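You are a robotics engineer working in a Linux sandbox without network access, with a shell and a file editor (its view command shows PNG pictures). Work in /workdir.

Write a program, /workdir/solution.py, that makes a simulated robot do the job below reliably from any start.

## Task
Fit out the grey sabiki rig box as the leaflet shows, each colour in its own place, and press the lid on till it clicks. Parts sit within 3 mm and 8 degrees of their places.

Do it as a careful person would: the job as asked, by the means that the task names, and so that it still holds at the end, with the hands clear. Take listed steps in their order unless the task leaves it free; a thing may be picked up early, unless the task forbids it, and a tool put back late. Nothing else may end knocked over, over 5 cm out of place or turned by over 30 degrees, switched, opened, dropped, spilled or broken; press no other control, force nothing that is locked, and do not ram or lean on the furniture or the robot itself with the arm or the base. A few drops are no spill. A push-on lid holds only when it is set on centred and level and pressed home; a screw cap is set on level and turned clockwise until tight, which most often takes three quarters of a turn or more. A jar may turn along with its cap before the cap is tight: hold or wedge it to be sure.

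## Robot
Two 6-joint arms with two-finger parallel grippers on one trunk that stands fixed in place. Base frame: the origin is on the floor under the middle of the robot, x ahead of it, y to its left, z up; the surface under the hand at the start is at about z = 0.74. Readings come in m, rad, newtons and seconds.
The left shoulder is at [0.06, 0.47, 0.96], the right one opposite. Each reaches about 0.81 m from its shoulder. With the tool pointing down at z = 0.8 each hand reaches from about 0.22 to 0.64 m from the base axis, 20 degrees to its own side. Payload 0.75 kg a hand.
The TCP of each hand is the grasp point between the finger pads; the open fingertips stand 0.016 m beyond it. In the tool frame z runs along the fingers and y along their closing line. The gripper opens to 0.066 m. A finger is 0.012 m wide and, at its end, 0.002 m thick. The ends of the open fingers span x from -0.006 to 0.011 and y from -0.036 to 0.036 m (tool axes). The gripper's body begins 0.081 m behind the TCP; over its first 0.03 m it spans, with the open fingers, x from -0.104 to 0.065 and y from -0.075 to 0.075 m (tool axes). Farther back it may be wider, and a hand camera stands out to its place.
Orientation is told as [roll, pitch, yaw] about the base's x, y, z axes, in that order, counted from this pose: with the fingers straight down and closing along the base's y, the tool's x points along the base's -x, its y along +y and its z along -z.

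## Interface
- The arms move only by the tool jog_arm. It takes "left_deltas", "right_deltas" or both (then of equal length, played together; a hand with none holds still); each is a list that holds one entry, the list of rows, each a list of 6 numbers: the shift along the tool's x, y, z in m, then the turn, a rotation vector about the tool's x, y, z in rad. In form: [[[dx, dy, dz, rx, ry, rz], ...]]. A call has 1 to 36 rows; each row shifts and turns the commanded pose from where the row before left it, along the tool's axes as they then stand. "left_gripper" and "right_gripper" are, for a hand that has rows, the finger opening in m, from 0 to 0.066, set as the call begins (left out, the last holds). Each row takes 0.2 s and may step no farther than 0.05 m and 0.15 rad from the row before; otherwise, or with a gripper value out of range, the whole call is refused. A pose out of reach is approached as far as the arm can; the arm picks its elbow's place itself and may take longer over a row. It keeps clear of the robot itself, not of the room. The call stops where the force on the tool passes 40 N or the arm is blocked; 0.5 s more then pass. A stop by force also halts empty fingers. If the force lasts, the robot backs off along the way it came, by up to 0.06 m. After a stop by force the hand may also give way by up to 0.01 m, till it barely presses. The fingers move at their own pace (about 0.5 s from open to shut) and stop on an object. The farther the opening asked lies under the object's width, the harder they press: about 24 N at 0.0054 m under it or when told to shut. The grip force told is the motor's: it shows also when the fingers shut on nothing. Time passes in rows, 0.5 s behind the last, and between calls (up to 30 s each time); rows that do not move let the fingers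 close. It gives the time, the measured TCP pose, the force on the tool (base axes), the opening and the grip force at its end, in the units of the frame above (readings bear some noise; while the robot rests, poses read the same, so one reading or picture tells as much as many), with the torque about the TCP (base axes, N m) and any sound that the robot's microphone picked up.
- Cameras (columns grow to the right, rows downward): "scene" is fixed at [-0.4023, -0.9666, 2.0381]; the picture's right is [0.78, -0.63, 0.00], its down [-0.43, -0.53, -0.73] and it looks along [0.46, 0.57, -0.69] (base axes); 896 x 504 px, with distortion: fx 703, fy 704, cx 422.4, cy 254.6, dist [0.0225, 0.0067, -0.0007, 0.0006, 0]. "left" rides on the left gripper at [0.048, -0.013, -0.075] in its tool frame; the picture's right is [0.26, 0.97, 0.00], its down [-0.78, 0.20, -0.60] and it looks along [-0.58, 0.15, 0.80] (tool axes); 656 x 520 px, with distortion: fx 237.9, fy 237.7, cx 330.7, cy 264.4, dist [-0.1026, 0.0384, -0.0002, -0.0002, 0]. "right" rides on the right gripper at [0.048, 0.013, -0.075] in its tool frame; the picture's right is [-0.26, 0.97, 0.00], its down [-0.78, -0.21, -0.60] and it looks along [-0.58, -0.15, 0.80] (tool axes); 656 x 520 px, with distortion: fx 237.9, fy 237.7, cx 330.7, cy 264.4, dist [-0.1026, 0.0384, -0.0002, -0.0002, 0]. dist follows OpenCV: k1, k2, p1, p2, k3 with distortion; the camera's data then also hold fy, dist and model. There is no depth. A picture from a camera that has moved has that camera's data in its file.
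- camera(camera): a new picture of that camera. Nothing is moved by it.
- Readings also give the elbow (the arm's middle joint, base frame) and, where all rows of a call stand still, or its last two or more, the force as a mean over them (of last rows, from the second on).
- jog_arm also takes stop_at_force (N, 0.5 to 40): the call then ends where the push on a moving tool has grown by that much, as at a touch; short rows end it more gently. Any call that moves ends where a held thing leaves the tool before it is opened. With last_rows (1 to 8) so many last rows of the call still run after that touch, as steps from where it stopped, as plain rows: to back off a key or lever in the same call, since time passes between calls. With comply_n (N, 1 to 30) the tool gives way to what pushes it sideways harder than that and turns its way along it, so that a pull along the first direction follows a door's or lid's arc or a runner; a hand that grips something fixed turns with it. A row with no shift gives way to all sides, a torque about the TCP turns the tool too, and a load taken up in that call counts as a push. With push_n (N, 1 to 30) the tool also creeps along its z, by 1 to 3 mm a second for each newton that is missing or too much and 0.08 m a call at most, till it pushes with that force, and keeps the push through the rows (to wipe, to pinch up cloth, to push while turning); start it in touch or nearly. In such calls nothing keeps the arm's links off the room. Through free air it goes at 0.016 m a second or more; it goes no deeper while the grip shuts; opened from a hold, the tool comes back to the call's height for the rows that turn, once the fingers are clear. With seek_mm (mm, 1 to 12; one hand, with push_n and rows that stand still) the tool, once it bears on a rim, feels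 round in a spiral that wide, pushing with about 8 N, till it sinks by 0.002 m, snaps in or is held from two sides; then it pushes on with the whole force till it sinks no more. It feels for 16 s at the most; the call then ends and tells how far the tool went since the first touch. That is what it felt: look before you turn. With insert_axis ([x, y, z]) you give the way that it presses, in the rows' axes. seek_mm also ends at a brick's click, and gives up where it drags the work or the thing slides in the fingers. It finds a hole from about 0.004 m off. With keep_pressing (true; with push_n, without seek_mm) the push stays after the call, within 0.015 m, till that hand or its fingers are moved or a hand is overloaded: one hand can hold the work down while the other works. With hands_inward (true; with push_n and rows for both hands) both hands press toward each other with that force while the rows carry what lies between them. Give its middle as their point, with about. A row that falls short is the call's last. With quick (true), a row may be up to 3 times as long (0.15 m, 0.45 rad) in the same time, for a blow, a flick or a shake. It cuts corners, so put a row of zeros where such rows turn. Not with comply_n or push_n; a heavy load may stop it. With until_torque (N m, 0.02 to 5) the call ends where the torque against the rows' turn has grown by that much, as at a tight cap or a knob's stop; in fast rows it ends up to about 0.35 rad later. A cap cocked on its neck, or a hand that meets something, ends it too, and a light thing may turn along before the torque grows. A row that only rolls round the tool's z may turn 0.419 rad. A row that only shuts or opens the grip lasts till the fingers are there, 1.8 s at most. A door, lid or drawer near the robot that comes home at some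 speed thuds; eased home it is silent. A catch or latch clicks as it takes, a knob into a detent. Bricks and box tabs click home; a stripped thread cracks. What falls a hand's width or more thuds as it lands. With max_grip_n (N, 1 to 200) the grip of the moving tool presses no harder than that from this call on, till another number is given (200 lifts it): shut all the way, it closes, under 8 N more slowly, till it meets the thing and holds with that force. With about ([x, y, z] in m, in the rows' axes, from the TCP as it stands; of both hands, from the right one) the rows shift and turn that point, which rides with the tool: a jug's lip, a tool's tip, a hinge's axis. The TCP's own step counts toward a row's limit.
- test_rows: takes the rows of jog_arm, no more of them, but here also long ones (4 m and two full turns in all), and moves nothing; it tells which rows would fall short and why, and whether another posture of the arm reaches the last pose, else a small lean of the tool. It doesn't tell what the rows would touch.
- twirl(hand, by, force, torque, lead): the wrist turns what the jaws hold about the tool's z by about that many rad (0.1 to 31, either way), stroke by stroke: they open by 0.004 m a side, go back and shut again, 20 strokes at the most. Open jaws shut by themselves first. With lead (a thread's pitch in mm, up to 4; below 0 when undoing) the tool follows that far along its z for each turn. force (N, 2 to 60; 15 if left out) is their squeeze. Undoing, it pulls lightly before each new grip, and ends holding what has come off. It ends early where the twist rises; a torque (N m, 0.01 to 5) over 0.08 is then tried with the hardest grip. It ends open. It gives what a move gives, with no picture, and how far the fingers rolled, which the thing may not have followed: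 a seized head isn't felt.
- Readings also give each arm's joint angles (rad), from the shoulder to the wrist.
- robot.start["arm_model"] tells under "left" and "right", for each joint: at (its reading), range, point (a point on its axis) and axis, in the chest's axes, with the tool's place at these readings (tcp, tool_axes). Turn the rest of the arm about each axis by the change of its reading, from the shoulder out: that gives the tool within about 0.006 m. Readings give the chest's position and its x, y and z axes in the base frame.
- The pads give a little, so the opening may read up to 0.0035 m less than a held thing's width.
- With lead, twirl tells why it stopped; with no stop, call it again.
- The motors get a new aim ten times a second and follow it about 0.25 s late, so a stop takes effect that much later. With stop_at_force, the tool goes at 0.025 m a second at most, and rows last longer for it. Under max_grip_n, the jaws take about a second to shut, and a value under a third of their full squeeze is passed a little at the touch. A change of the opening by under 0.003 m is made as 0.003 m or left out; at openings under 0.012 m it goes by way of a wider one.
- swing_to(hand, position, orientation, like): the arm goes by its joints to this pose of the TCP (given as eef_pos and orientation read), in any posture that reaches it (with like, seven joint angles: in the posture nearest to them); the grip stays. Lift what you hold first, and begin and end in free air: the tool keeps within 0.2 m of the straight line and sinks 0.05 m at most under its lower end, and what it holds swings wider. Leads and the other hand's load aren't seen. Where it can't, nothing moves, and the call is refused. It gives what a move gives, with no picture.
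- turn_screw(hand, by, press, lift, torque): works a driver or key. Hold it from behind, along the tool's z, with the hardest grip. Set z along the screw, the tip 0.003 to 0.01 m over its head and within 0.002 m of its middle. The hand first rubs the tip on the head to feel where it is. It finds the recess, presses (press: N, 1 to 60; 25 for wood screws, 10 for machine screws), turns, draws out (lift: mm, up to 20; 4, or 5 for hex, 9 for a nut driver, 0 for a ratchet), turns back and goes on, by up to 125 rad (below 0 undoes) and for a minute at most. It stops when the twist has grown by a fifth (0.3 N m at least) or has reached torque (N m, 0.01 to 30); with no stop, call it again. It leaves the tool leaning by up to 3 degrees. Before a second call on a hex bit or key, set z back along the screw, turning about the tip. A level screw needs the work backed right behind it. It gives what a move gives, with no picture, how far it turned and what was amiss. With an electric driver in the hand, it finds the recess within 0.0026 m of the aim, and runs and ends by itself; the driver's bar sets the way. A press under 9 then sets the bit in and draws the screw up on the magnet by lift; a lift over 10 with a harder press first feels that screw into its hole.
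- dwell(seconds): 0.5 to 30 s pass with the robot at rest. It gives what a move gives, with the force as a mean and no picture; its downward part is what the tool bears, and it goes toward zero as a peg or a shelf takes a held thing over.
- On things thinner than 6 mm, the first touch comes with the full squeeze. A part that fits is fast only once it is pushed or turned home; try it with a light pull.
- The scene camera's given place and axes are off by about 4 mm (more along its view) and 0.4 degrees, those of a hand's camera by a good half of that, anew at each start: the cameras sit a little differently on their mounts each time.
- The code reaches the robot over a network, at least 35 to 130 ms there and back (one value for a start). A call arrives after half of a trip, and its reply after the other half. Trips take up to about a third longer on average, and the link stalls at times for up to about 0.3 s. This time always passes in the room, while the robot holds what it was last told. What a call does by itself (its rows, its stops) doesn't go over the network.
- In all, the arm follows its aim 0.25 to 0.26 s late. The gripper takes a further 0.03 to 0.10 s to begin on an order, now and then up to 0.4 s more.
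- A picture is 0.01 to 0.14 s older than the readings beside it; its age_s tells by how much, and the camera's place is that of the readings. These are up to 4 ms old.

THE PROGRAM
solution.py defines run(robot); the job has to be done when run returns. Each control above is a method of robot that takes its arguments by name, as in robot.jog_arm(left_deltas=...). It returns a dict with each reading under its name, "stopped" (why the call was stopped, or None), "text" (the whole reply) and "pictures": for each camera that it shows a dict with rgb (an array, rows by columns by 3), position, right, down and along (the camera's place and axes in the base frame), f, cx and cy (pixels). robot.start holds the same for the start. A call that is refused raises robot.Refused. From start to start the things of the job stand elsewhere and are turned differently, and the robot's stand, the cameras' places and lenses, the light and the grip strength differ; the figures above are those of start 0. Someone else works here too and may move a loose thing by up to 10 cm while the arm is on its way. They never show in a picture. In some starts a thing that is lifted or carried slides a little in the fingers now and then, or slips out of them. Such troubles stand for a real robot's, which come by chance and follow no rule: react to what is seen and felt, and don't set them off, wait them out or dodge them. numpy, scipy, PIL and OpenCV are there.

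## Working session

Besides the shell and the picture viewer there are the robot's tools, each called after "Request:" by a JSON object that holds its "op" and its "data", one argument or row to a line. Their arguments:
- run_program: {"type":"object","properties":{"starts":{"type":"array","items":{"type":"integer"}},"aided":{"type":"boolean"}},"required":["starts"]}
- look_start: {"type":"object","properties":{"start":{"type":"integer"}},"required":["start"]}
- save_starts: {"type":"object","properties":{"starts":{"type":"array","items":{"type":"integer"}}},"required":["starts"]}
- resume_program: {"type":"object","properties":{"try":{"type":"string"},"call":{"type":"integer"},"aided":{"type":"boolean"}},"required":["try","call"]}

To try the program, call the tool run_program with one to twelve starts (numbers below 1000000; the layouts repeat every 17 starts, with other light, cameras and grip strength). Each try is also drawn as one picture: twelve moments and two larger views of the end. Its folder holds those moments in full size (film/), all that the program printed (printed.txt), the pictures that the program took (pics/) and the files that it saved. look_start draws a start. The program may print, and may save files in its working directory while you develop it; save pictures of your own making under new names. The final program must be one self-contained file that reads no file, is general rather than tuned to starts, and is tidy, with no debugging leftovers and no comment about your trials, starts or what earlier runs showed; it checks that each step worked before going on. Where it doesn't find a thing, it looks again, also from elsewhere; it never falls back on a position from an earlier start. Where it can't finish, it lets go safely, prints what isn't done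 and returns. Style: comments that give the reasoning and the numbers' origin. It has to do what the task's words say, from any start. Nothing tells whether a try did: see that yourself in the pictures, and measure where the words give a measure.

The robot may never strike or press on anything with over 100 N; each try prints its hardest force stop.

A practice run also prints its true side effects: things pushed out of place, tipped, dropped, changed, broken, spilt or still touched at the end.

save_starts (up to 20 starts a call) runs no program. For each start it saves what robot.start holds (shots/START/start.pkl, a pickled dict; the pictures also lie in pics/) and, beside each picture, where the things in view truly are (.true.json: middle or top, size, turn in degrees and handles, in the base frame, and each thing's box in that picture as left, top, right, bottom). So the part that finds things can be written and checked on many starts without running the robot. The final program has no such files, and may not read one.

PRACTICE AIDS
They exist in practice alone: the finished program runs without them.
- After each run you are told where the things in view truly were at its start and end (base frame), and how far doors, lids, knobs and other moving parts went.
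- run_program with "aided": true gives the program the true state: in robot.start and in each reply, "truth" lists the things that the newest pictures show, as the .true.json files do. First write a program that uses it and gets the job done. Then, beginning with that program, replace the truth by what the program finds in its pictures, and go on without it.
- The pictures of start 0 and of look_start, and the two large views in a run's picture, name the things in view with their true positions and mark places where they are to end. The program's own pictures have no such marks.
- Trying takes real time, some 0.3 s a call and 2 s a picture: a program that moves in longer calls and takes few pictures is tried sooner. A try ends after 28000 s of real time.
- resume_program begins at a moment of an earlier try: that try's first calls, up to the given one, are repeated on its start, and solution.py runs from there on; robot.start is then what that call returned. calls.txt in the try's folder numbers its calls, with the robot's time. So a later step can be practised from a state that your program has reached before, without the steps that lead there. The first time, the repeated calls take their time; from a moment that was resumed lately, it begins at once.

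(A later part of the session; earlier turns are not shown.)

```bash
cd /workdir; cat src/10_geom.py src/20_vision.py src/30_kit.py
```

```text
import copy
import functools
import itertools

import cv2
import numpy as np
from scipy.optimize import linear_sum_assignment
from scipy.spatial.transform import Rotation

# ------------------------------------------------------------------ poses
# Lengths are millimetres and poses are 4 x 4 matrices throughout.

X, Y, Z = np.eye(3)
DEG = np.pi / 180


def unit(v):
    v = np.asarray(v, float)
    return v / np.maximum(np.linalg.norm(v, axis=-1, keepdims=True), 1e-12)


def rotation(vector):
    angle = np.linalg.norm(vector)
    if angle < 1e-12:
        return np.eye(3)
    x, y, z = np.asarray(vector) / angle
    k = np.array([[0, -z, y], [z, 0, -x], [-y, x, 0]])
    return np.eye(3) + np.sin(angle) * k + (1 - np.cos(angle)) * k @ k


def rotvec(matrix):
    return Rotation.from_matrix(matrix[:3, :3]).as_rotvec()


def pose(position=(0, 0, 0), axes=np.eye(3)):
    result = np.eye(4)
    result[:3, :3], result[:3, 3] = axes, position
    return result


def turn(vector):
    return pose(axes=rotation(vector))


def inverse(t):
    return pose(-t[:3, :3].T @ t[:3, 3], t[:3, :3].T)


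def carry(t, points):
    return np.asarray(points, float) @ t[:3, :3].T + t[:3, 3]


def squared_up(axes):
    u, _, vt = np.linalg.svd(axes)
    return u @ vt


def nudged(t, step):
    """The pose shifted by step[:3] and turned about its own origin by step[3:], both in outer axes."""
    return pose(t[:3, 3] + step[:3], rotation(step[3:]) @ t[:3, :3])


def difference(a, b):
    """The step that nudges pose b onto pose a."""
    return np.r_[a[:3, 3] - b[:3, 3], rotvec(a[:3, :3] @ b[:3, :3].T)]


def raised(t, height):
    return pose(t[:3, 3] + height * Z, t[:3, :3])


def spread(shift, angle, axes=np.eye(3), lever=np.zeros(3)):
    """Covariance of a step from standard deviations (mm, degrees) along the given axes.

    The lever leads from the point that the turns are about to the origin of what is stepped.
    """
    root = np.kron(np.eye(2), axes[:3, :3])
    root[:3, 3:] = np.cross(axes[:3, :3].T, lever).T
    root = root * np.r_[np.broadcast_to(shift, 3), np.broadcast_to(angle, 3) * DEG]
    return root @ root.T


# ------------------------------------------------------------------ shapes

class Solid:
    """A convex solid lofted through rings of corners, with points strewn along its edges.

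    The light comes from above: 'shade' is the share of a level face's brightness that an upright one shows.
    """

    SPACING = 1.5

    def __init__(self, rings, colour, smooth=False, drawn=True, shade=0.65):
        v = np.array(rings, float)
        k, n = v.shape[:2]
        w = np.roll(v, -1, 1)
        sides = np.cross(w[1:] - v[:-1], v[1:] - w[:-1]).reshape(-1, 3)
        caps = np.cross(v[[0, -1]], w[[0, -1]]).sum(1)
        normals = unit(np.vstack([sides, caps]))
        on_face = np.vstack([((v[1:] + w[1:] + v[:-1] + w[:-1]) / 4).reshape(-1, 3), v[[0, -1]].mean(1)])
        self.corners = v.reshape(-1, 3)
        self.centre = self.corners.mean(0)
        self.radius = np.linalg.norm(self.corners - self.centre, axis=1).max()
        self.normals = normals * np.sign(((on_face - self.centre) * normals).sum(1))[:, None]
        self.offsets = (self.normals * on_face).sum(1)
        self.colour, self.drawn, self.shade = np.array(colour, float), drawn, shade

        side = np.arange((k - 1) * n).reshape(k - 1, n)
        layers = np.vstack([np.full(n, side.size), side, np.full(n, side.size + 1)])
        start = np.vstack([v.reshape(-1, 3), v[:-1].reshape(-1, 3)])
        run = np.vstack([w.reshape(-1, 3), v[1:].reshape(-1, 3)]) - start
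        faces = np.array([np.r_[layers[:-1].ravel(), side.ravel()],
                          np.r_[layers[1:].ravel(), np.roll(side, 1, 1).ravel()]])
        # The facets of a round solid meet in edges that show only as its outline; just its two ends have a rim.
        sharp = np.full(len(run), not smooth)
        sharp[:n] = sharp[(k - 1) * n:k * n] = True
        length = np.linalg.norm(run, axis=1)
        count = np.where(length < 0.3, 0, np.ceil(length / self.SPACING)).astype(int)
        edge = np.repeat(np.arange(len(run)), count)
        share = (np.arange(len(edge)) - np.repeat(np.cumsum(count) - count, count) + 0.5) / count[edge]
        self.edge_points = start[edge] + share[:, None] * run[edge]
        self.edge_runs = run[edge] / count[edge, None]
        self.edge_normals = self.normals[faces[:, edge]]
        self.edge_sharp = sharp[edge]


def block(xs, ys, zs, colour, **options):
    ring = [(xs[0], ys[0]), (xs[1], ys[0]), (xs[1], ys[1]), (xs[0], ys[1])]
    return Solid([[(x, y, z) for x, y in ring] for z in zs], colour, **options)


def lathe(profile, colour, at=(0, 0), facets=32, **options):
    """A solid of revolution about z; the profile is a list of (radius, z)."""
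    angles = np.arange(facets) * 2 * np.pi / facets
    grow = 2 / (1 + np.cos(np.pi / facets))      # the facets straddle the true circle
    return Solid([np.c_[at[0] + r * grow * np.cos(angles), at[1] + r * grow * np.sin(angles), np.full(facets, z)]
                  for r, z in profile], colour, smooth=True, **options)


def spot(radius, at, z, colour):
    """A round mark on a level face: a screw head, or the mouth of a hole."""
    return lathe([(radius, z - 1), (radius, z + 0.05)], colour, at, facets=24)


class Shape:
    """A rigid group of solids."""

    def __init__(self, solids):
        self.solids = solids
        drawn = [s for s in solids if s.drawn]
        self.points = np.vstack([s.edge_points for s in drawn])
        self.runs = np.vstack([s.edge_runs for s in drawn])
        self.normals = np.concatenate([s.edge_normals for s in drawn], 1)
        self.sharp = np.concatenate([s.edge_sharp for s in drawn])
        self.lots = np.arange(len(self.points)) * 0.618034 % 1     # evenly spread, for thinning out
        self.centres = np.array([s.centre for s in solids])
        self.radii = np.array([s.radius for s in solids])
        self.corners = np.vstack([s.corners for s in solids])
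        self.radius = np.linalg.norm(self.corners, axis=1).max()


class Body:
    """A shape at a pose."""

    loose = False

    def __init__(self, shape, where=np.eye(4)):
        self.shape, self.pose = shape, where


def cast(bodies, eye, rays):
    """Distance, shaded colour and body index of what each unit ray from the eye meets first."""
    depth = np.full(len(rays), np.inf)
    colour = np.tile(np.array(BACKGROUND, float), (len(rays), 1))
    owner = np.full(len(rays), -1)
    for index, body in enumerate(bodies):
        shape, origin, local = body.shape, carry(inverse(body.pose), eye), rays @ body.pose[:3, :3]
        toward = shape.centres - origin
        ahead = toward @ local.T
        near = (ahead ** 2 >= ((toward ** 2).sum(1) - shape.radii ** 2)[:, None]) & (ahead > -shape.radii[:, None])
        for solid, candidates in zip(shape.solids, near):
            rows = np.flatnonzero(candidates)
            if not len(rows):
                continue
            slope = solid.normals @ local[rows].T
            reach = (solid.offsets - solid.normals @ origin)[:, None] / np.where(slope == 0, 1e-12, slope)
            entries = np.where(slope < 0, reach, -np.inf)
            entry = entries.max(0)
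            hit = (entry > 0) & (entry < np.where(slope < 0, np.inf, reach).min(0)) & (entry < depth[rows])
            rows = rows[hit]
            up = solid.normals[entries[:, hit].argmax(0)] @ body.pose[2, :3]
            depth[rows], owner[rows] = entry[hit], index
            colour[rows] = solid.colour * (solid.shade + (1 - solid.shade) * up.clip(-0.2, 1))[:, None]
    return depth, colour, owner


# ------------------------------------------------------------------ pictures

class View:
    """A picture with its lens and the pose of its camera (columns: right, down, along)."""

    def __init__(self, picture):
        self.rgb = np.asarray(picture["rgb"])[:, :, :3].astype(np.float32)
        self.size = np.array(self.rgb.shape[1::-1])
        self.focal = np.array([picture["f"], picture.get("fy", picture["f"])])
        self.middle = np.array([picture["cx"], picture["cy"]])
        self.lens = np.array(picture.get("dist", np.zeros(5)), float)
        axes = np.array([picture["right"], picture["down"], picture["along"]], float).T
        self.told = pose(1000 * np.array(picture["position"]), squared_up(axes))
        self.pose = self.told
        self.hand = []          # the bodies that ride with the camera and hide part of its picture

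    @property
    def eye(self):
        return self.pose[:3, 3]

    def _distort(self, flat):
        k1, k2, p1, p2, k3 = self.lens
        x, y = flat[..., 0], flat[..., 1]
        r = x * x + y * y
        gain = 1 + r * (k1 + r * (k2 + r * k3))
        return np.stack([x * gain + 2 * p1 * x * y + p2 * (r + 2 * x * x),
                         y * gain + p1 * (r + 2 * y * y) + 2 * p2 * x * y], -1)

    def pixels(self, points):
        local = (points - self.eye) @ self.pose[:3, :3]
        return self._distort(local[..., :2] / np.maximum(local[..., 2:], 1.0)) * self.focal + self.middle

    def rays(self, pixels):
        seen = (np.asarray(pixels, float) - self.middle) / self.focal
        flat = seen.copy()
        for _ in range(12):
            flat += 0.8 * (seen - self._distort(flat))
        return unit(np.concatenate([flat, np.ones_like(flat[..., :1])], -1) @ self.pose[:3, :3].T)

    def at_height(self, pixels, z):
        rays = self.rays(pixels)
        return self.eye + rays * (z - self.eye[2]) / np.minimum(rays[..., 2:], -1e-6)

    def shows(self, pixels, margin=3):
        inside = (pixels > margin) & (pixels < (self.size - 1 - margin).astype(np.float32))
        return inside[..., 0] & inside[..., 1]

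    def colours(self, pixels):
        return lookup(self.rgb, pixels)

    @functools.lru_cache(maxsize=5)
    def slopes(self, blur):
        """Gradients in x and y of the blurred picture, and that picture."""
        soft = cv2.GaussianBlur(self.rgb, (0, 0), blur)
        return cv2.Sobel(soft, -1, 1, 0, scale=0.125), cv2.Sobel(soft, -1, 0, 1, scale=0.125), soft


def lookup(image, pixels):
    """Bilinear samples of an image at pixel positions of any shape."""
    pixels = np.asarray(pixels, np.float32)
    flat = pixels.reshape(-1, 2)
    padded = np.zeros((len(flat) // 512 * 512 + 512, 2), np.float32)
    padded[:len(flat)] = flat
    found = cv2.remap(image, padded.reshape(-1, 512, 2), None, cv2.INTER_LINEAR, borderMode=cv2.BORDER_REPLICATE)
    return found.reshape(len(padded), -1)[:len(flat)].reshape(pixels.shape[:-1] + image.shape[2:])


DARK = 12.0     # grey levels added before ratios are taken, so that grain in the shadows is no edge
GLOOM = (50, 42, 35)
SHADOW = 0.6    # the hand's shadow takes up to half of the light off a part


class Edges:
    """The visible edge points of some bodies, each with the change of colour expected across it.

    Colour changes are ratios, so they hold under any brightness and colour cast. With 'shadow',
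    either side may also lie in a shadow that deep (a logarithm), such as the hand casts on a part.
    """

    def __init__(self, view, bodies, others, most=1200, side=1.2, shun=(), shadow=0.0):
        points, runs, lots = [], [], []
        for body in bodies:
            shape = body.shape
            facing = ((carry(inverse(body.pose), view.eye) - shape.points) * shape.normals).sum(-1) > 0
            rows = np.flatnonzero((facing[0] != facing[1]) | (facing[0] & shape.sharp))
            points.append(carry(body.pose, shape.points[rows]))
            runs.append(shape.runs[rows] @ body.pose[:3, :3].T)
            lots.append(shape.lots[rows])
        points, runs, lots = map(np.concatenate, (points, runs, lots))
        pixels = view.pixels(points)
        along = view.pixels(points + runs) - pixels
        length = np.linalg.norm(along, axis=1)
        inside = view.shows(pixels) & ((points - view.eye) @ view.pose[:3, 2] > 10)
        # About one point in 2 px is all that holds news; about half of those picked turn out hidden.
        pitch = max(2.0, np.minimum(length[inside], 8).sum() / (2 * most))
        rows = np.flatnonzero(inside & (lots < length / pitch))
        everything = list(bodies) + list(others) + list(shun)
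        distance = np.linalg.norm(points[rows] - view.eye, axis=1)
        rows = rows[cast(everything, view.eye, unit(points[rows] - view.eye))[0] > distance - 0.4]
        across = unit(along[rows])[:, ::-1] * [1, -1]
        _, colour, owner = cast(everything, view.eye, view.rays(
            np.concatenate([pixels[rows] + side * across, pixels[rows] - side * across])))
        change = np.subtract(*np.split(np.log(colour + DARK), 2))
        size = np.linalg.norm(change, axis=1)
        keep = size > 0.12
        if shun:
            # Beside a finger the finger's own outline would be taken for the edge.
            probes = np.concatenate([pixels[rows] + (side + 3) * across, pixels[rows] - (side + 3) * across])
            keep &= (cast(shun, view.eye, view.rays(probes))[2] < 0).reshape(2, -1).all(0)
        rows = rows[keep]
        self.view, self.points, self.runs, self.size = view, points[rows], runs[rows], size[keep]
        changes = [unit(change)]
        if shadow:
            # The side of a neighbouring part may be all but black in the gap between the two.
            neighbour = (owner >= len(bodies)) & np.array([body.loose for body in everything])[owner]
            gloomy = np.subtract(*np.split(np.log(np.where(neighbour[:, None], GLOOM, colour) + DARK), 2))
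            changes += [0.88 * unit(change - shadow), 0.88 * unit(change + shadow), unit(gloomy)]
        self.changes = np.stack(changes, 1)[keep].astype(np.float32)

    def __len__(self):
        return len(self.points)

    def in_picture(self, motion, pivot):
        """Pixels, their derivatives by a step about the pivot, and the directions across the edges."""
        points = carry(motion, self.points)
        pixels = self.view.pixels(points)
        by_shift = np.stack([self.view.pixels(points + 0.1 * axis) - pixels for axis in (X, Y, Z)], -1) / 0.1
        by_turn = np.cross((points - pivot)[:, None], by_shift)
        across = unit(np.einsum("nij,nj->ni", by_shift, self.runs @ motion[:3, :3].T))[:, ::-1] * [1, -1]
        return pixels, np.concatenate([by_shift, by_turn], -1), across

    def response(self, pixels, across, blur):
        """How much the picture at pixels (points x trials x 2) looks like each edge, from 0 to 1, and the raw slope."""
        gx, gy, soft = (np.ascontiguousarray(lookup(image, pixels).swapaxes(1, 2)) for image in self.view.slopes(blur))
        nx, ny = across.T.astype(np.float32)[:, :, None, None]
        slope = gx * nx + gy * ny
        scale = np.float32(2.5 * np.hypot(blur, 0.8)) / (soft + DARK)       # from a blurred step's slope to its height
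        wanted = np.maximum((self.changes @ (slope * scale)).max(1), 0)
        total = ((gx * gx + gy * gy) * scale * scale).sum(1)
        # An edge of another direction or another colour change counts for little.
        strength = wanted * wanted * wanted / (total + 1e-4)
        half = np.minimum(0.25 * self.size, 0.25).astype(np.float32)[:, None]
        return strength ** 2 / (strength ** 2 + half ** 2) * self.view.shows(pixels, 1), (self.changes @ slope).max(1)

    def measure(self, motion, pivot, reach):
        """Across each point: its derivatives by a step, and the offsets (px) and strengths of the three best edges."""
        pixels, slopes, across = self.in_picture(motion, pivot)
        offsets = np.arange(-np.ceil(reach) - 1, np.ceil(reach) + 2)
        strength, slope = self.response(pixels[:, None] + offsets[:, None] * across[:, None], across,
                                        0.8 if reach < 7 else 1.5)
        before, here, after = slope[:, :-2], slope[:, 1:-1], slope[:, 2:]
        strength = strength[:, 1:-1] * ((here > before) & (here >= after))
        place = (offsets[1:-1] + 0.5 * (before - after) / np.minimum(before + after - 2 * here, -1e-6)).clip(-99, 99)
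        best = np.argsort(-strength, axis=1)[:, :3]
        return (np.einsum("ni,nij->nj", across, slopes),
                np.take_along_axis(place, best, 1), np.take_along_axis(strength, best, 1))


class Match:
    """Outcome of a fit: the pose, its covariance, and the share of the expected edges that was seen."""

    def __init__(self, where, cov, score, count):
        self.pose, self.cov, self.score, self.count = where, cov, score, count


RANDOM = np.random.default_rng(0)


def rough_steps(edges, pivot, cov, blurs, keep):
    """The best few steps from a random search within the covariance, narrowed down blur by blur."""
    values, vectors = np.linalg.eigh(cov)
    root = vectors * np.sqrt(values.clip(0))
    pixels, slopes, across = edges.in_picture(np.eye(4), pivot)
    moves = (slopes @ root).astype(np.float32)
    sway = np.sqrt((moves ** 2).sum(1).mean(0)) + 1e-6          # px moved per standard deviation
    trials = RANDOM.normal(size=(int(np.clip(2 * sway @ sway, 900, 5000)), 6))
    trials[0] = 0
    for blur in blurs:
        places = pixels[:, None].astype(np.float32) + (moves @ trials.T.astype(np.float32)).transpose(0, 2, 1)
        score = edges.response(places, across, blur)[0].mean(0) - 0.004 * (trials ** 2).sum(1)
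        ranked = trials[np.argsort(-score)]
        best = []
        for trial in ranked[:200]:
            if len(best) < 6 and all(np.linalg.norm((trial - b) * sway) > 1.5 * blur for b in best):
                best.append(trial)
        jitter = RANDOM.normal(size=(len(best), 60, 6)) * np.minimum(0.6 * blur / sway, 0.6)
        jitter[:, 0] = 0
        trials = (np.array(best)[:, None] + jitter).reshape(-1, 6)
    return [root @ b for b in best[:keep]]


def refine(edge_sets, frame, step, cov, reaches, prior=None):
    """Fit the pose of a frame that carries the edges, seen in one view or several, starting a step away from it."""
    information = np.linalg.inv(cov)
    prior = frame if prior is None else prior
    now = nudged(frame, step)
    normal, score, count = information, 0.0, sum(map(len, edge_sets))
    if count < 8:
        return Match(now, cov, score, count)
    for reach in reaches:
        found = [edges.measure(now @ inverse(frame), now[:3, 3], reach) for edges in edge_sets if len(edges)]
        jacobian, place, strength = map(np.concatenate, zip(*found))
        off, step = difference(now, prior), np.zeros(6)
        for width in np.geomspace(reach / 2, max(reach / 5, 0.7), 6):
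            miss = place - (jacobian @ step)[:, None]
            weight = strength * np.exp(-0.5 * (miss / width) ** 2)
            weight /= weight.sum(1, keepdims=True) + 0.25
            # Neighbouring points share their errors: together they count as 1 px each, not a fraction.
            scale = 1 / max(width, 1.0) ** 2
            normal = information + scale * jacobian.T @ (weight.sum(1)[:, None] * jacobian)
            step = np.linalg.solve(normal, scale * jacobian.T @ (weight * place).sum(1) - information @ off)
        score = (strength * np.exp(-0.5 * (place - (jacobian @ step)[:, None]) ** 2)).max(1).mean()
        now = nudged(now, step)
    return Match(now, np.linalg.inv(normal), score, count)


def sway_px(edges, pivot, cov):
    """How far the edges may lie off in the picture (root mean square, px)."""
    slopes = edges.in_picture(np.eye(4), pivot)[1]
    return np.sqrt(np.einsum("nij,jk,nik->n", slopes, cov, slopes).mean())


def align(view, bodies, others, frame, cov, **options):
    """Match of the frame that carries the bodies; the bodies themselves are left where they are."""
    edges = Edges(view, bodies, others, 500, **options)
    if len(edges) < 8:
        return Match(frame, cov, 0.0, 0)
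    sway = sway_px(edges, frame[:3, 3], cov)
    steps = [np.zeros(6)]
    if sway > 3:
        blurs = [blur for blur in (8.0, 5.0, 3.0, 1.5) if blur < sway / 2.5] or [1.5]
        coarse = Edges(view, bodies, others, 200, side=max(blurs[0] / 1.5, 1.2), **options)
        if len(coarse) >= 8:
            steps += rough_steps(coarse, frame[:3, 3], cov, blurs + [1.5], 3)
    reaches = (8, 4) if sway > 3 else (5,)
    return max((refine([edges], frame, step, cov, reaches) for step in steps), key=lambda m: m.score)


def fit_body(view, body, others, cov, shun=()):
    """Match of one body near its pose."""
    rough = align(view, [body], others, body.pose, cov, shun=shun, shadow=SHADOW)
    edges = Edges(view, [Body(body.shape, rough.pose)], others, shun=shun, shadow=SHADOW)
    return refine([edges], rough.pose, np.zeros(6), cov, (4, 2.5), prior=body.pose)


def fit_in_stereo(views, body, others, cov):
    """Match of one body in views from several sides, which tell its distance far better than its size in one does."""
    where = body.pose
    for reaches in ((8, 4), (4, 2.5)):
        edge_sets = [Edges(view, [Body(body.shape, where)], others, shun=view.hand, shadow=SHADOW) for view in views]
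        match = refine(edge_sets, where, np.zeros(6), cov, reaches, prior=body.pose)
        where = match.pose
    return match


def fit_camera(view, bodies, others, frame, cov, shun=()):
    """Correct the view's pose by bodies that are known to stand still.

    The camera rides on the frame, as do the shunned bodies (the fingers and what they hold);
    all are moved. Returns the match of the frame.
    """
    def ride(world_motion):
        back = inverse(world_motion)
        view.pose = back @ view.pose
        for body in shun:
            body.pose = back @ body.pose
        return back

    now = ride(align(view, bodies, others, frame, cov, shun=shun).pose @ inverse(frame)) @ frame
    edges = Edges(view, bodies, others, 1500, shun=shun)
    match = refine([edges], now, np.zeros(6), cov, (4, 2.5), prior=now @ inverse(frame) @ now)
    match.pose = ride(match.pose @ inverse(now)) @ now
    return match


# ------------------------------------------------------------------ the kit
# Kit axes: the origin lies on the board under the middle of the box, y runs along the box
# to the robot's left, z is up. Sizes were measured in close pictures of the kit; colours
# are those of a level face in plain light, and only their ratios count.

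BACKGROUND, TABLE, BOARD = (150, 140, 130), (122, 137, 112), (218, 172, 118)
GREY, WOOD, BRASS, WHITE = (98, 96, 93), (165, 114, 70), (215, 175, 95), (240, 235, 225)

TABLE_Z, FLOOR_Z, SHOULDER_Z, LIP_Z = -18, 4, 18, 24
BAY_X, DIVIDER_X, WINDER_X = -31.5, -11, 19.5       # the three rows of the box, front to back
SLOT_YS = range(90, -91, -30)
GROOVE_YS, RING_YS = (6, -71), (-16, -49)

# Where the board's holders keep the parts that are not loose.
STAND_X, STAND_YS = -15, range(151, 356, 34)
STRIP_X, STRIP_YS = -155, {8: 270, 7: 190, 6: 310, 5: 230}      # by the sinker's radius
CLIP_X, CLIP_YS = -140, (-20, -65)
RAIL_X, RAIL_Y = 80, -250


def kit_shape():
    """The table, the board with its holders, and the empty box."""
    solids = [block((-245, 500), (-900, 700), (-40, TABLE_Z), TABLE, drawn=False),
              block((-194.6, 104.4), (-379.3, 379.3), (TABLE_Z, 0), BOARD),
              block((-47, 47), (-108, 108), (0, FLOOR_Z), (62, 60, 58), drawn=False),
              block((STAND_X - 25, STAND_X + 25), (151, 355), (0, 0.1), (55, 42, 28), drawn=False),
              block((STRIP_X - 14.2, STRIP_X + 14.2), (170, 330), (0, 12), WOOD, shade=0.55)]
    solids += [spot(r + 1.3, (STRIP_X, y), 12, (50, 35, 25)) for r, y in STRIP_YS.items()]
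    for y in RING_YS:
        solids += [lathe([(14.2, FLOOR_Z), (14.2, 14.5)], GREY, (BAY_X, y), shade=0.25),
                   spot(11.9, (BAY_X, y), 14.5, (45, 45, 44))]

    def add(colour, xs, ys, zs):
        solids.append(block(xs, ys, zs, colour, shade=0.35 if colour == GREY else 0.5))

    for s in (-1, 1):
        def band(middle, near, far):
            return middle + s * near, middle + s * far

        for x, y, zs in ((53.5, 114.5, (0, SHOULDER_Z)), (50, 111, (SHOULDER_Z, LIP_Z))):
            add(GREY, band(0, 47, x), (-y, y), zs)
            add(GREY, (-x, x), band(0, 108, y), zs)
        add(GREY, (-47, -16), band(0, 105, 108), (FLOOR_Z, 16))
        add(GREY, band(DIVIDER_X, 2.9, 4.9), (-108, 108), (FLOOR_Z, 10))
        for y in SLOT_YS:
            add(GREY, (-6, 47), band(y, 8.9, 11), (FLOOR_Z, 20))
        for y in GROOVE_YS:
            add(GREY, (-47, -16), band(y, 2.9, 4.9), (FLOOR_Z, 16))
        add(WOOD, band(0, 54.4, 65.9), (-25, 25), (0, 9))
        add(WOOD, (-25, 25), band(0, 115.5, 127), (0, 9))
        for e in (-1, 1):
            add(GREY, band(DIVIDER_X, 2.9, 4.9), (e * 104, e * 108), (FLOOR_Z, LIP_Z))
            solids += [spot(3, (s * 60.1, e * 16), 9, BRASS), spot(3, (e * 16, s * 121.2), 9, BRASS)]
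            add(WOOD, band(RAIL_X, 2.2, 8), (RAIL_Y + e * 65, RAIL_Y + e * 95), (0, 12))
        add(WOOD, band(STAND_X, 25.4, 33.1), (137.2, 369.4), (0, 13.8))
        for y in STAND_YS:
            add(WOOD, (STAND_X - 25.4, STAND_X + 25.4), band(y, 9.4, 13.2), (0, 14))
        for y in CLIP_YS:
            add(WOOD, (CLIP_X - 17, CLIP_X + 17), band(y, 1.8, 8), (0, 12))
    return Shape(solids)
```

```bash
cd /workdir; cat src/40_parts.py
```

```text
# ------------------------------------------------------------------ the parts
# A part's own axes have their origin in its middle and lie along the kit's once it is in place.

PAD = np.array([3.8, 0, 11])        # tool axes: the middle of a fingertip's last 10 mm
FULL_GRIP = 200


def spins(axis, count):
    result = np.tile(np.eye(4), (count, 1, 1))
    result[:, :3, :3] = Rotation.from_rotvec(np.outer(np.arange(count) * 2 * np.pi / count, axis)).as_matrix()
    return result


def products(first, second):
    return (first[:, None] @ second).reshape(-1, 4, 4)


def step(x=0, y=0, z=0, about_x=0, about_y=0):
    return np.array([x, y, z, about_x * DEG, about_y * DEG, 0])


# How firmly a part's footing fixes it: standard deviations of its lean (degrees) and its height (mm).
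LEVEL, SLOTTED, PERCHED = (0.3, 0.1), (2, 0.15), (4, 1.5)


class Berth:
    """A pose to set a part down in, the heights of the rims that it has to pass, and the way there as steps from that pose.

    The first step is in free air; on the later ones the part may touch walls.
    While it passes the rims, the wrist wags it by so many degrees.
    """

    def __init__(self, where, rims=(), way=None, wag=0):
        self.pose, self.rims, self.wag = where, rims, wag
        self.depth = max(rims, default=0)
        self.way = way or [step(z=z) for z in (self.depth + 2.5, self.depth - 4.5) if z > 1.5] + [step(z=-0.5)]

    def at(self, where):
        return Berth(where, self.rims, self.way, self.wag)

    def ceiling(self, height):
        """How high a part that was sent to this height may stay by friction and still have passed the rims above."""
        if not self.rims:
            return 8        # on the bare board, a part that stops early just sits lower in the fingers
        rim = min([rim for rim in self.rims if rim > height] + [6] * int(height < 0))      # at the end, the box's lowest rib
        return max(0.8 * rim, rim - 1.3)


class Part(Body):
    """One thing of the kit: its shape, how it can be held and lie, and where it belongs."""

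    loose = True

    def __init__(self, name, solids, berth, holds, turns=(), axis=None, homes=(), squeeze=FULL_GRIP, spare=0):
        super().__init__(Shape(solids), None)
        self.name, self.berth, self.axis, self.homes = name, berth, axis, list(homes)
        self.colour = solids[0].colour
        # What to look for it by: each key is a colour (None for holes) and the corners of the patches that have it.
        self.keys = [(self.colour, [np.vstack([solid.corners[::len(solid.corners) // 16 or 1] for solid in solids
                                               if (solid.colour == self.colour).all()])])]
        self.squeeze = squeeze          # N
        self.spare = spare              # mm it may be let fall when the fingers have no room at the very bottom
        self.relays = list(homes)       # where it can wait upright for another grip
        self.host = None                # the part that it sits in
        self.least_score = 0.3          # the share of its edges that has to show
        self.tolerance = (2.7, 7)       # the task's 3 mm and 8 degrees, less what the camera may be off
        self.snaps = False              # whether it clicks home
        self.labels = []                # what tells its sides apart: a face's pose and its picture, 2 px a millimetre
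        self.half = np.abs(self.shape.corners).max(0)
        self.tallest = min(self.half.max() / 1.2, 30)       # how high its middle can be with it other than upright
        self.footing = SLOTTED
        self.last = np.eye(4)           # where it was when it got lost
        self.tried = None               # the arm and the tool's pose of the latest grip on it
        self.grudges = []               # those of the grips that came to nothing
        self.mirages = []               # spots where it seemed to be but could not be taken
        self.ambiguous = False          # whether a close look still has to tell which way it lies

        # Twins are the turns that leave the part looking the same.
        flips = np.eye(4)[None]
        for flip in turns:
            flips = products(flips, spins(flip, 2))
        self.twins = flips if axis is None else products(flips, spins(axis, 24))
        self.fine_twins = flips if axis is None else products(flips, spins(axis, 360))

        # A hold is a pad point, a closing line, a width and a cost; the hand may come from any side of it.
        grips = []
        for point, closing, _, _ in holds:
            first = pose(axes=np.c_[np.cross(Z, closing), closing, -Z] if closing[2] == 0 else np.c_[Y, Z, X])
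            grips.append(pose(point) @ products(spins(closing, 48) @ first, spins(Z, 2)) @ pose(-PAD))
        self.grips = np.concatenate(grips)
        self.widths, self.grip_costs = np.repeat([hold[2:] for hold in holds], 96, axis=0).T

    @property
    def place(self):
        return self.berth.pose if self.host is None else self.host.pose @ self.berth.pose

    def lose(self, mirage=False):
        if self.pose is not None:
            self.mirages += [self.pose[:3, 3]] * mirage
            self.last, self.pose = self.pose, None

    def twin_nearest(self, target, where):
        twins = target @ self.fine_twins
        return twins[np.einsum("nij,ij->n", twins[:, :3, :3], where[:3, :3]).argmax()]

    def error(self, where, target):
        """Distance (mm) and angle (degrees) from a target."""
        off = difference(where, self.twin_nearest(target, where))
        return np.linalg.norm(off[:3]), np.linalg.norm(off[3:]) / DEG

    def distinct(self, poses):
        """The poses, less those that are twins of an earlier one."""
        found, twins = [], np.zeros((1, 9))
        for where in poses:
            if (twins @ where[:3, :3].ravel()).max() < 2.99:        # the trace of a turn by 6 degrees
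                found.append(where)
                twins = np.vstack([twins, (where @ self.fine_twins)[:, :3, :3].reshape(-1, 9)])
        return found

    def righted(self, where):
        """The twin of a pose that has the same side up as one of the rests, so that their grips agree."""
        twins, ups = where @ self.fine_twins, np.array([rest[2, :3] for rest in self.rests])
        kept = np.einsum("nii->n", self.fine_twins)
        return twins[((twins[:, 2, :3] @ ups.T).max(1) + 1e-4 * kept).argmax()]

    def look_alikes(self, where):
        """The poses on the same footing that fill the same space to 2 mm, this one first; none stands on its head."""
        cube = Rotation.create_group("O").as_matrix()
        others = [where @ pose(axes=axes) for axes in cube if np.abs(np.abs(axes) @ self.half - self.half).max() < 2]
        others = self.distinct([where] + [self.righted(other) for other in others if other[2, 2] > -0.5])
        return [raised(other, (np.abs(other[2, :3]) - np.abs(where[2, :3])) @ self.half) for other in others]

    def rests(self):
        """The poses in which it can lie on a level top at the origin, twins left out."""
        found = []
        for vector in (0 * X, X, -X, Y, -Y, 2 * X):
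            lying = turn(vector * np.pi / 2)
            up = lying[2, :3]
            footprint = np.sort(self.half[np.abs(up) < 0.5])
            height = -(self.shape.corners @ up).min()
            steady = footprint[0] > 0.2 * height and (height <= self.tallest or up[2] > 0.5)
            if steady and not any((self.twins[:, :3, :3] @ up @ other[2, :3]).max() > 0.99 for other in found):
                found.append(raised(lying, height))
        return found


def plate(half, colour):
    return block(*[(-h, h) for h in half], colour)


def level(degrees):
    return np.array([np.cos(degrees * DEG), np.sin(degrees * DEG), 0])


def in_front_row(y, half_height, room):
    """A berth between the front wall and the rail, for a part that has this much room each way along x.

    The wall stands 20 mm over the floor, the ribs across 12 mm and the rail 6 mm. So the part passes one rim
    at a time, keeping off the wall and the corners at first, and is then leant on the wall to pass the rail.
    """
    clear, lean, inward = 1.5, 2 * room - 3.2, -y / 120
    return Berth(pose((BAY_X, y, FLOOR_Z + half_height)), (20, 12, 6),
                 [step(clear, inward, 22.5), step(clear, inward, 15.5), step(lean, 0, 7), step(lean, 0, -0.5)])


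HOLES = {8: -31.5, 7: -9.5, 6: 12.5, 5: 34.5}       # the rack's holes along its length, by the sinker's radius
HOLE_DEPTH = 22


def make_rack():
    solids = [plate((14.9, 45.9, 15), (230, 194, 141))]
    solids += [spot(r + 0.9, (0, y), 15, (80, 63, 43)) for r, y in HOLES.items()]
    holds = [((0, y, z), X, 29.8, cost + abs(y) / 60) for y in (0, -15, 15) for z, cost in ((10.5, 0), (0, 0.5), (12.5, 4))]
    holds += [((x, y, 0), Z, 30, 0.5 + abs(x) / 4) for x in (0, -12.5, 12.5) for y in (-20.5, 23.5)]     # between the holes
    rack = Part("sinker rack", solids, in_front_row(58, 15, 0.6), holds, spare=4)
    rack.least_score = 0.5
    rack.tallest = 46       # too long to be held by its ends, it gets off its side only by way of standing on one
    # Its wood is hardly told from the board's, but its holes are.
    rack.keys.insert(0, (None, [hole.corners[24::2] for hole in solids[1:]]))
    across, along = np.mgrid[-11:11:0.5, -43:43:0.5]
    wood = np.all([np.hypot(across, along - y) > r for r, y in HOLES.items()], 0)
    rack.labels = [(pose(15 * Z, np.c_[Y, -X, Z]), wood.astype(np.float32))]
    return rack


def make_sinker(radius, rack):
    solids = [lathe([(radius, -21.5), (radius, 12.5), (radius / 2, 16.5)], (105, 98, 95))]
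    holds = [((0, 0, z), level(a), 2 * radius, cost) for a in range(0, 180, 15) for z, cost in ((8.5, 0), (0, 0.5))]
    holds.append(((0, 0, 0), Z, 43, 1.5))       # end to end, with its eye
    berth = Berth(pose((0, HOLES[radius], 15 - HOLE_DEPTH + 21.5)), [HOLE_DEPTH])
    sinker = Part(f"{2 * radius} mm sinker", solids, berth, holds, axis=Z, spare=4,
                  homes=[Berth(pose((STRIP_X, STRIP_YS[radius], 3 + 21.5)), [9])])
    sinker.host = rack
    return sinker


def make_long_divider():
    # Its length leaves 0.6 mm at each end. So it goes in tipped: the low end first, with room to spare,
    # and the other follows while the first is kept against its wall. An end that comes down beside its slot
    # only pivots the plate in the fingers and is not felt, so both ends are wagged by 2 mm to find their slots.
    way = [step(y=y, z=z, about_x=-2.8) for y, z in ((-0.9, 28), (-0.9, 22.5), (2.2, 19.5), (2.2, 10))]
    # Tipped like that, the ends pass the 20 mm wall while the middle is 5 mm higher and 5 mm lower.
    berth = Berth(pose((DIVIDER_X, 0, FLOOR_Z + 16)), (25, 15), way + [step(y=0.5, z=2), step(z=-0.5)], wag=1.1)
    holds = [((0, y, 9), X, 3, abs(y) / 90 + (y / 75) ** 2) for y in range(-90, 91, 15)]
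    return Part("long divider", [plate((1.5, 107.4, 16), WHITE)], berth, holds, turns=(Z, X),
                homes=[Berth(pose((RAIL_X, RAIL_Y, 16)), [12])])


def make_short_divider(groove_y, clip_y):
    holds = [((0, 0, 12.5), Y, 3, 0), ((0, 0, 12.5), X, 29.8, 2)]
    return Part("short divider", [plate((14.9, 1.5, 17), WHITE)], in_front_row(groove_y, 17, 0.6), holds, turns=(Z, X),
                homes=[Berth(pose((CLIP_X, clip_y, 17)), [12])], spare=3)


# The word on the carton, 36 x 13 mm. It reads from the bottom up, and nothing else tells the top from the bottom.
SNAPS = (" ####  ## ###   ####  ######  #### ",
         "## ### ######   ####  ## ### ## ###",
         "####   ######  ###### ###### ####  ",
         "  #### ######  ###### #####    ####",
         "## ### ## ###  ###### ###    ## ###",
         " ####  ## ### ### ### ###     #### ")


def make_carton():
    holds = [((0, 0, z), closing, width, cost) for closing, width in ((X, 28.4), (Y, 26.5))
             for z, cost in ((16.5, 0), (0, 0.3))] + [((0, 0, 0), Z, 48, 1)]
    carton = Part("snap carton", [plate((14.4, 13.4, 24), (135, 85, 60))], in_front_row(-90.5, 24, 1.3),
                  holds, turns=(Z,), squeeze=8)
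    word = cv2.resize((np.array([list(row) for row in SNAPS]) == "#").astype(np.float32), (72, 26))
    carton.labels = [(pose(14.4 * side * X, np.c_[Z, -side * Y, side * X]), word) for side in (-1, 1)]
    return carton


def make_tube(name, colour, y):
    solids = [lathe([(10.75, -23.2), (10.75, 12.5)], colour), lathe([(11.35, 12.5), (11.35, 23.2)], colour)]
    holds = [((0, 0, z), level(a), width, cost) for a in range(0, 180, 15)
             for z, width, cost in ((18, 22.2, 0), (0, 21, 0.3), (7, 21, 0.6), (-9, 21, 0.6))] + [((0, 0, 0), Z, 46.4, 1)]
    return Part(f"{name} bead tube", solids, Berth(pose((BAY_X, y, FLOOR_Z + 23.2)), [10.5]), holds, axis=Z, squeeze=15)


WINDERS = {"red": (172, 48, 42), "orange": (228, 112, 43), "yellow": (232, 182, 45), "green": (65, 115, 60),
           "teal": (46, 108, 100), "blue": (56, 82, 130), "purple": (118, 74, 138)}     # in the leaflet's order


def make_winder(name, slot_y):
    """A winder's own z is its axis, which lies along the box."""
    on_edge = rotation(X * np.pi / 2)
    solids = [lathe([(26.5, 2.2 * s), (26.5, 7.5 * s)], WINDERS[name], facets=48) for s in (-1, 1)]
    solids += [lathe([(25.9, -2.2), (25.9, 2.2)], (185, 180, 160)), lathe([(10.2, -7.55), (10.2, 7.55)], (215, 200, 180))]
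    slots = {y: Berth(pose((WINDER_X, y, FLOOR_Z + 26.5), on_edge), [16]) for y in SLOT_YS}
    holds = [(17 * level(a), Z, 15, 0) for a in range(0, 360, 30)]
    holds += [((0, 0, 0), level(a), 53, 1) for a in range(0, 180, 15)]
    winder = Part(f"{name} winder", solids, slots[slot_y], holds, turns=(X,), axis=Z,
                  homes=[Berth(pose((STAND_X, y, 26.2), on_edge), [14]) for y in STAND_YS])
    winder.relays += slots.values()
    return winder


def make_lid():
    solids = [block((-7, 7), (-39.4, 39.4), (23, 39), (95, 90, 88)), plate((53.4, 114.2, 23), (190, 165, 140))]
    holds = [((0, y, 32), X, 14, abs(y) / 40) for y in range(-30, 31, 10)]
    loose = SHOULDER_Z + 1      # where its rim rests till it is pressed home
    rims = LIP_Z - loose, (LIP_Z - loose) / 2       # with just one end on the lip, its middle is half as high
    lid = Part("lid", solids, Berth(pose((0, 0, loose + 23)), rims), holds, turns=(Z,))
    lid.snaps = True
    lid.tolerance = (2, 2)      # with one side on the lip it leans by 2.7 degrees or more
    return lid


def leaflet_steps():
    """The parts, in the groups and the order of the leaflet's steps 2 to 8."""
    rack = make_rack()
    return [[rack],
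            [make_sinker(radius, rack) for radius in HOLES],
            [make_long_divider()],
            [make_short_divider(*ys) for ys in zip(GROOVE_YS, CLIP_YS)],
            [make_carton(), make_tube("pink", (240, 130, 155), RING_YS[1]), make_tube("green", (132, 195, 73), RING_YS[0])],
            # The far slots first: their winders change hands in a middle slot, which has to be free for that.
            [make_winder(*pair) for pair in zip(WINDERS, SLOT_YS)][::-1],
            [make_lid()]]


# The leaflet: an A3 card that leans back by 29.5 degrees, with its lower edge at the origin.
EASEL = Shape([Solid([[(x + dx, y, z) for dx, y in ((0, -210), (0, 210), (3, 210), (3, -210))]
                      for x, z in ((0, 0), (149, 263))], (250, 240, 225))])
```

```bash
cd /workdir; cat src/70_find.py
```

```text
# ------------------------------------------------------------------ finding things

def locate_kit(view, kit):
    """The kit's pose in the base frame from the scene camera, or None. The view is left in kit axes."""
    # It lies within the arms' reach on the table, whose top is at 740 mm, and faces the robot.
    seeds = [pose((450, y, 740 - TABLE_Z), rotation(Z * yaw * DEG)) for y in (0, -90, 90) for yaw in range(-30, 31, 10)]
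    view.pose = view.told
    best = max((align(view, [Body(kit.shape, seed)], [], seed, spread((60, 60, 5), (0.3, 0.3, 4))) for seed in seeds),
               key=lambda match: match.score)
    view.pose = inverse(best.pose) @ view.told
    if fit_camera(view, [kit], [], np.eye(4), spread(6, 0.5)).score < 0.25:
        return None
    return view.told @ inverse(view.pose)


def locate_easel(view, kit):
    """The leaflet's easel, which stands somewhere behind the board, or None."""
    best = max((fit_body(view, Body(EASEL, pose((165, y, TABLE_Z + 1))), [kit], spread((25, 40, 0.5), (0.1, 0.3, 6)))
                for y in (-120, -40, 40, 120)), key=lambda match: match.score)
    return Body(EASEL, best.pose) if best.score > 0.35 else None


WARM = (np.log(np.add(BOARD, DARK)) - np.log(np.add(BOARD, DARK)).mean()).astype(np.float32)       # the board's tint


class Tints:
    """Tells how much the pixels of a view look like a colour, in the light that the kit is seen in."""

    PITCH = 4       # px between the rays that sample the known bodies

    def __init__(self, view, bodies):
        columns, rows = (np.arange((self.PITCH - 1) / 2, size, self.PITCH) for size in view.size)
        pixels = np.stack(np.meshgrid(columns, rows), -1).reshape(-1, 2)
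        _, colour, owner = cast(bodies + view.hand, view.eye, view.rays(pixels))
        board = (colour == BOARD).all(1)
        self.gain = np.median(view.colours(pixels[board]) / BOARD, 0) if board.sum() > 30 else np.ones(3)
        self.logs = np.log(cv2.GaussianBlur(view.rgb, (0, 0), 0.7) + DARK)

        def as_picture(values):
            return cv2.resize(values.reshape(len(rows), len(columns), -1).astype(np.float32), tuple(view.size))

        # Nothing is to be looked for on the fingers, or on the leaflet with its pictures of the parts.
        hidden = np.array([body.shape is EASEL for body in bodies] + [True] * len(view.hand) + [False])[owner]
        self.free = 1 - cv2.dilate(as_picture(hidden), np.ones((7, 7)))
        self.known = as_picture(colour)
        self.explained = cv2.dilate(self.like(self.known), np.ones((5, 5)))

    def like(self, colour, mirror=0.0):
        """From 0 to 1 for each pixel. The colour may have taken on the board's tint by the share 'mirror'."""
        wanted = np.log(np.minimum(self.gain * colour, 255) + DARK).astype(np.float32)
        ratio = self.logs - wanted
        shade = ratio.mean(-1)
        tint = ratio - shade[..., None]
        tint -= (tint @ WARM / (WARM @ WARM)).clip(0, mirror)[..., None] * WARM
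        tint = (tint ** 2).sum(-1)
        # Shadows and side faces are darker by up to half; strong colours vary the most in their tint.
        width = 0.04 + 0.25 * wanted.std(-1)
        return (1 + tint / width ** 2 + ((shade + 0.25) / 0.5) ** 2) ** -3 * self.free

    def odds(self, colour):
        """From 0 to 1, how much better the colour (None for holes) accounts for each pixel than the known bodies do."""
        if colour is None:
            return self.pits()
        like = self.like(colour, mirror=float(np.ptp(colour) < 20))     # lead and white plastic reflect the board
        # In the grey box, a darker or lighter grey may be mere light and shade.
        kin = cv2.dilate((unit(self.known) @ unit(colour) > 0.998).astype(np.float32), np.ones((5, 5))) * (max(colour) < 150)
        return (like / (like + np.maximum(self.explained, 3 * like * kin) + 0.01)).astype(np.float32)

    def pits(self):
        """From 0 to 1, how much each pixel lies in a small dark patch that the known bodies do not account for."""
        seen, known = (cv2.morphologyEx(logs.mean(-1), cv2.MORPH_BLACKHAT, np.ones((31, 31))).clip(0, 0.5) / 0.5
                       for logs in (self.logs, np.log(self.known + DARK)))
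        return 0.7 * seen * (1 - 0.7 * cv2.dilate(known, np.ones((5, 5)))) * self.free      # weaker evidence than a colour


def resting(body, shift, yaw, footing):
    """The covariance of a body at rest. One camera hardly tells its distance or how it is tipped; its footing does."""
    lean, height = footing
    reach = np.abs(body.shape.corners @ body.pose[:2, :3].T).max(0)     # a long body cannot tip without one end rising
    return spread((shift, shift, height), (*np.minimum(lean, 3 * height / reach[::-1] / DEG), yaw))


def fit_at_rest(view, part, where, others, shift, yaw, footing):
    body = Body(part.shape, where)
    return fit_body(view, body, others, resting(body, shift, yaw, footing), view.hand)


def outline_scores(view, odds, corners):
    """How well outlines, each given by a set of corners, enclose a patch of high odds."""
    pixels = view.pixels(corners)
    ways = np.array([level(angle)[:2] for angle in range(0, 360, 30)])
    rim = np.take_along_axis(pixels, (pixels @ ways.T).argmax(1)[..., None], 1)
    rim = np.concatenate([rim, (rim + np.roll(rim, 1, 1)) / 2], 1)
    middle = rim.mean(1, keepdims=True)
    inside = np.mean([lookup(odds, middle + share * (rim - middle)).mean(1) for share in (0.85, 0.7, 0.4)], 0)
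    outside = lookup(odds, middle + 1.15 * (rim - middle) + 2 * unit(rim - middle)).mean(1)
    return (inside - 0.5 * outside) * (view.shows(rim).mean(1) > 0.7)


def patch_scores(view, odds, patches, poses):
    return np.mean([outline_scores(view, odds, patch @ np.swapaxes(poses[:, :3, :3], 1, 2) + poses[:, None, :3, 3])
                    for patch in patches], 0)


def guesses(view, part, rest, odds, patches, terrain, grid):
    """Scores and poses of the part at rest, at any point of the grid, whose patches best match the odds."""
    middle = carry(rest, patches[len(patches) // 2].mean(0))
    rest = pose(-middle * [1, 1, 0]) @ rest         # so that it spins about that patch
    if np.median(np.ptp(patches[0], axis=0)) > 25:
        grid = grid[(grid % 6 < 3).all(1)]          # for a large patch, fewer spots go farther
    spots = np.c_[grid, terrain.under(grid, 5)]
    pixels = view.pixels(spots + middle * Z)
    in_view = view.shows(pixels) & (unit(spots - view.eye) @ view.pose[:3, 2] > 0.4) & (spots[:, 2] < 60)
    blobs = cv2.GaussianBlur(odds, (0, 0), 4) - 0.7 * cv2.blur(odds, (45, 45))
    blobs -= 0.6 * cv2.dilate(blobs, np.ones((21, 21)))      # so that one bright streak does not take all the spots
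    spots = spots[np.argsort(np.where(in_view, -lookup(blobs, pixels), 9))[:300]]
    turns = np.array(part.distinct(spins(Z, 48 if part.shape.radius > 40 else 24) @ rest))
    poses = products(np.array([pose(spot) for spot in spots]), turns)
    poses = poses[terrain.room(poses, part.shape.points[::len(part.shape.points) // 40], 0) > -5]
    if not len(poses):
        return
    scores = patch_scores(view, odds, patches, poses)
    scores -= 0.2 * (poses[:, 2, 3] - rest[2, 3] > FLOOR_Z + 1)         # few things come to rest on top of others
    least = max(0.15, 0.6 * scores.max())
    for _ in range(5):
        if scores.max() > least:
            best = poses[scores.argmax()]
            yield scores.max(), best
            scores[np.linalg.norm(poses[:, :3, 3] - best[:3, 3], axis=1) < max(10, part.shape.radius / 2.5)] = 0


def label_vote(view, part, where):
    """From -1 to 1, how well the side that faces the camera shows the part's label the right way round."""
    for face, label in part.labels:
        if unit(carry(inverse(where @ face), view.eye))[2] > 0.2:
            up, right = np.meshgrid(*(np.arange(-size / 4 - 3.5, size / 4 + 3.5, 0.5) for size in label.shape), indexing="ij")
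            points = carry(where @ face, np.stack([right, -up, 0 * up], -1))
            patch = view.colours(view.pixels(points)).mean(-1)
            return float(cv2.matchTemplate(patch, label, cv2.TM_CCOEFF_NORMED).max())
    return 0.0


def read_label(view, part):
    """Turn the part's pose to a look-alike whose label shows clearly better."""
    votes = [(label_vote(view, part, alike), alike) for alike in part.look_alikes(part.pose)]
    vote, alike = max(votes, key=lambda entry: entry[0])
    if vote > max(0.6, votes[0][0] + 0.08):
        part.pose = alike


def tell_apart(view, part, others, where, footing):
    """The best match among the poses in which the part would fill about the same space."""
    matches = [fit_at_rest(view, part, alike, others, 1.5, 2, footing) for alike in part.look_alikes(where)]
    return max(matches, key=lambda m: m.count * (m.score - 0.3 + 0.5 * label_vote(view, part, m.pose)))


def all_guesses(view, part, terrain, tints, hunch):
    """Scores, poses and footings: in the part's berths and at rest anywhere else, or only at and around a hunch."""
    rests = []
    for rest in part.rests:
        if not any(np.abs((np.abs(rest[2, :3]) - np.abs(other[2, :3])) @ part.half) < 2 for other in rests):
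            rests.append(rest)
    berths = [berth.pose for berth in part.relays] + [part.place] * (part.host is None or part.host.pose is not None)
    berths = [(where, SLOTTED) for where in berths if terrain.under(where[:3, 3], 0) < where[2, 3] + 12 * (part.host is not None)]
    grid = np.mgrid[-260:260:3, -480:480:3].reshape(2, -1).T
    if hunch:
        berths = [(hunch.pose, hunch.footing)]
        grid = grid[np.linalg.norm(grid - hunch.pose[:2, 3], axis=1) < 15 + part.shape.radius]
    for colour, patches in part.keys:
        odds = tints.odds(colour)
        for where, footing in berths:
            score = patch_scores(view, odds, patches, where[None])[0]
            # An upright white plate takes on the colour of what is around it, so its edges have to do.
            if hunch or score > 0.1 or score and np.array_equal(colour, WHITE):
                yield max(score, 0.1), where, footing
        for rest in rests:
            for score, where in guesses(view, part, rest, odds, patches, terrain, grid):
                yield score, where, LEVEL if where[2, 3] - rest[2, 3] < 1 else PERCHED


class Sighting:
    """A part that was searched for, scored by the sum of the shares of its edges and its colour that show."""

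    SURE, LIKELY, FAINT = 1.1, 0.7, 0.6

    def __init__(self, where=None, footing=None, score=LIKELY, edges=0.0):
        self.pose, self.footing, self.score, self.edges = where, footing, score, edges


def count_near(spots, where):
    return sum(np.linalg.norm(where[:3, 3] - spot_at) < 12 for spot_at in spots)


def search(view, part, others, terrain, best, hunch=None, known=None):
    """The better of the given sighting and the part's best match in the view.

    With a list of known spots, any other that is worth a closer look will do, though few of the edges match.
    """
    least = part.least_score if known is None else 0.2
    for outline, where, footing in all_guesses(view, part, terrain, Tints(view, others), hunch):
        match = fit_at_rest(view, part, where, others, 3, 8, footing)
        promising = match.score > least - 0.15 and match.score + outline > best.score - 0.3
        if promising and not count_near(known or (), match.pose):
            match = tell_apart(view, part, others, match.pose, footing)
            # The few edges of a part that would be mostly hidden are easily matched by chance.
            bare = len(Edges(view, [Body(part.shape, match.pose)], [])) + 1
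            score = match.score + outline - max(0.6 - match.count / bare, 0) - 0.25 * count_near(part.mirages, match.pose)
            if match.score > least and match.count >= (12 if footing == SLOTTED else 20) and score > best.score:
                best = Sighting(match.pose, footing, score, match.score)
        if best.score > Sighting.SURE + 0.2 and not hunch:
            break
    return best


def shaken(poses, copies, shift, angle):
    """Each pose, and copies of it that are shifted and turned at random by about so many mm and degrees."""
    steps = RANDOM.normal(size=(len(poses), copies, 6)) * np.repeat([shift, angle * DEG], 3)
    steps[:, 0] = 0
    result, steps = np.repeat(poses, copies, 0), steps.reshape(-1, 6)
    result[:, :3, 3] += steps[:, :3]
    result[:, :3, :3] = Rotation.from_rotvec(steps[:, 3:]).as_matrix() @ result[:, :3, :3]
    return result


class Locator:
    """Finds a part near a hunch, however it is tipped, in views from several sides."""

    def __init__(self, views, part, others, terrain):
        self.views, self.part, self.others, self.terrain = views, part, others, terrain
        tints = [Tints(view, others) for view in views]
        self.odds = [[each.odds(colour) for each in tints] for colour, _ in part.keys]
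        self.points = part.shape.points[::len(part.shape.points) // 120 + 1]

    def outlines(self, poses):
        """For each of the part's keys, how well the poses enclose it."""
        return np.array([np.mean([patch_scores(view, odds, patches, poses) for view, odds in zip(self.views, maps)], 0)
                         for (_, patches), maps in zip(self.part.keys, self.odds)])

    def unreal(self, poses):
        """By how many mm, beyond 1.5, the poses lie inside something or hang in the air."""
        sunk = -self.terrain.room(poses, self.points * (1 - 1.5 / self.part.half), 0)
        return np.maximum(sunk, self.terrain.room(poses, self.points, 1.5) - 1.5).clip(0)

    def tipped_poses(self, seeds):
        """Poses that touch the terrain are shaken and sifted by their outline, till three unlike ones are left."""
        def sifted(poses):
            return poses[np.argsort(0.03 * self.unreal(poses) - self.outlines(poses).mean(0))]

        poses = np.concatenate([shaken(seeds, 4000 // len(seeds), *sizes) for sizes in ((10, 15), (10, 90), (25, 40))])
        poses[:, 2, 3] -= self.terrain.room(poses, self.points, 0)
        for shift in (5, 3, 2, 1.2):
            poses = shaken(sifted(poses)[:120], 16, shift, 1.5 * shift / self.part.shape.radius / DEG)
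        found = []
        for where in sifted(poses)[:400]:
            if len(found) < 3 and all(np.greater(self.part.error(where, other), (6, 20)).any() for other in found):
                found.append(where)
        return found

    def judge(self, where, footing, berthed):
        """The merit and the sighting of a pose after a fit of its edges. In a berth it may lie below the terrain."""
        part, body = self.part, Body(self.part.shape, where)
        match = fit_in_stereo(self.views, body, self.others, spread(3, 8) if footing == PERCHED else resting(body, 2, 3, footing))
        merit = match.score + 0.5 * np.mean([label_vote(view, part, match.pose) for view in self.views])
        # The more freedom a pose has, the better it matches by chance; and few things come down on their heads.
        merit -= 0.1 * (footing == PERCHED) - 0.05 * min(part.righted(match.pose)[2, 2], 0)
        merit -= 0 if berthed else 0.02 * self.unreal(match.pose[None])[0]
        score = match.score + self.outlines(match.pose[None]).max() - 0.25 * count_near(part.mirages, match.pose)
        where = part.righted(match.pose) if footing == PERCHED else match.pose
        return merit * min(match.count / 100, 1), Sighting(where, footing, score, match.score)

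    def best(self, hunch, suspects):
        alikes, berthed = np.array(self.part.look_alikes(hunch.pose)), hunch.footing == SLOTTED
        results = [self.judge(where, hunch.footing, berthed) for where in alikes]
        results += [self.judge(where, PERCHED, berthed) for where in suspects]
        results += [self.judge(alike, PERCHED, False) for where in self.tipped_poses(alikes)
                    for alike in self.part.look_alikes(where)]
        merits = np.array([merit for merit, _ in results])
        merits[0] += 0.04       # the hunch stands unless it is clearly beaten
        return results[merits.argmax()][1]
```

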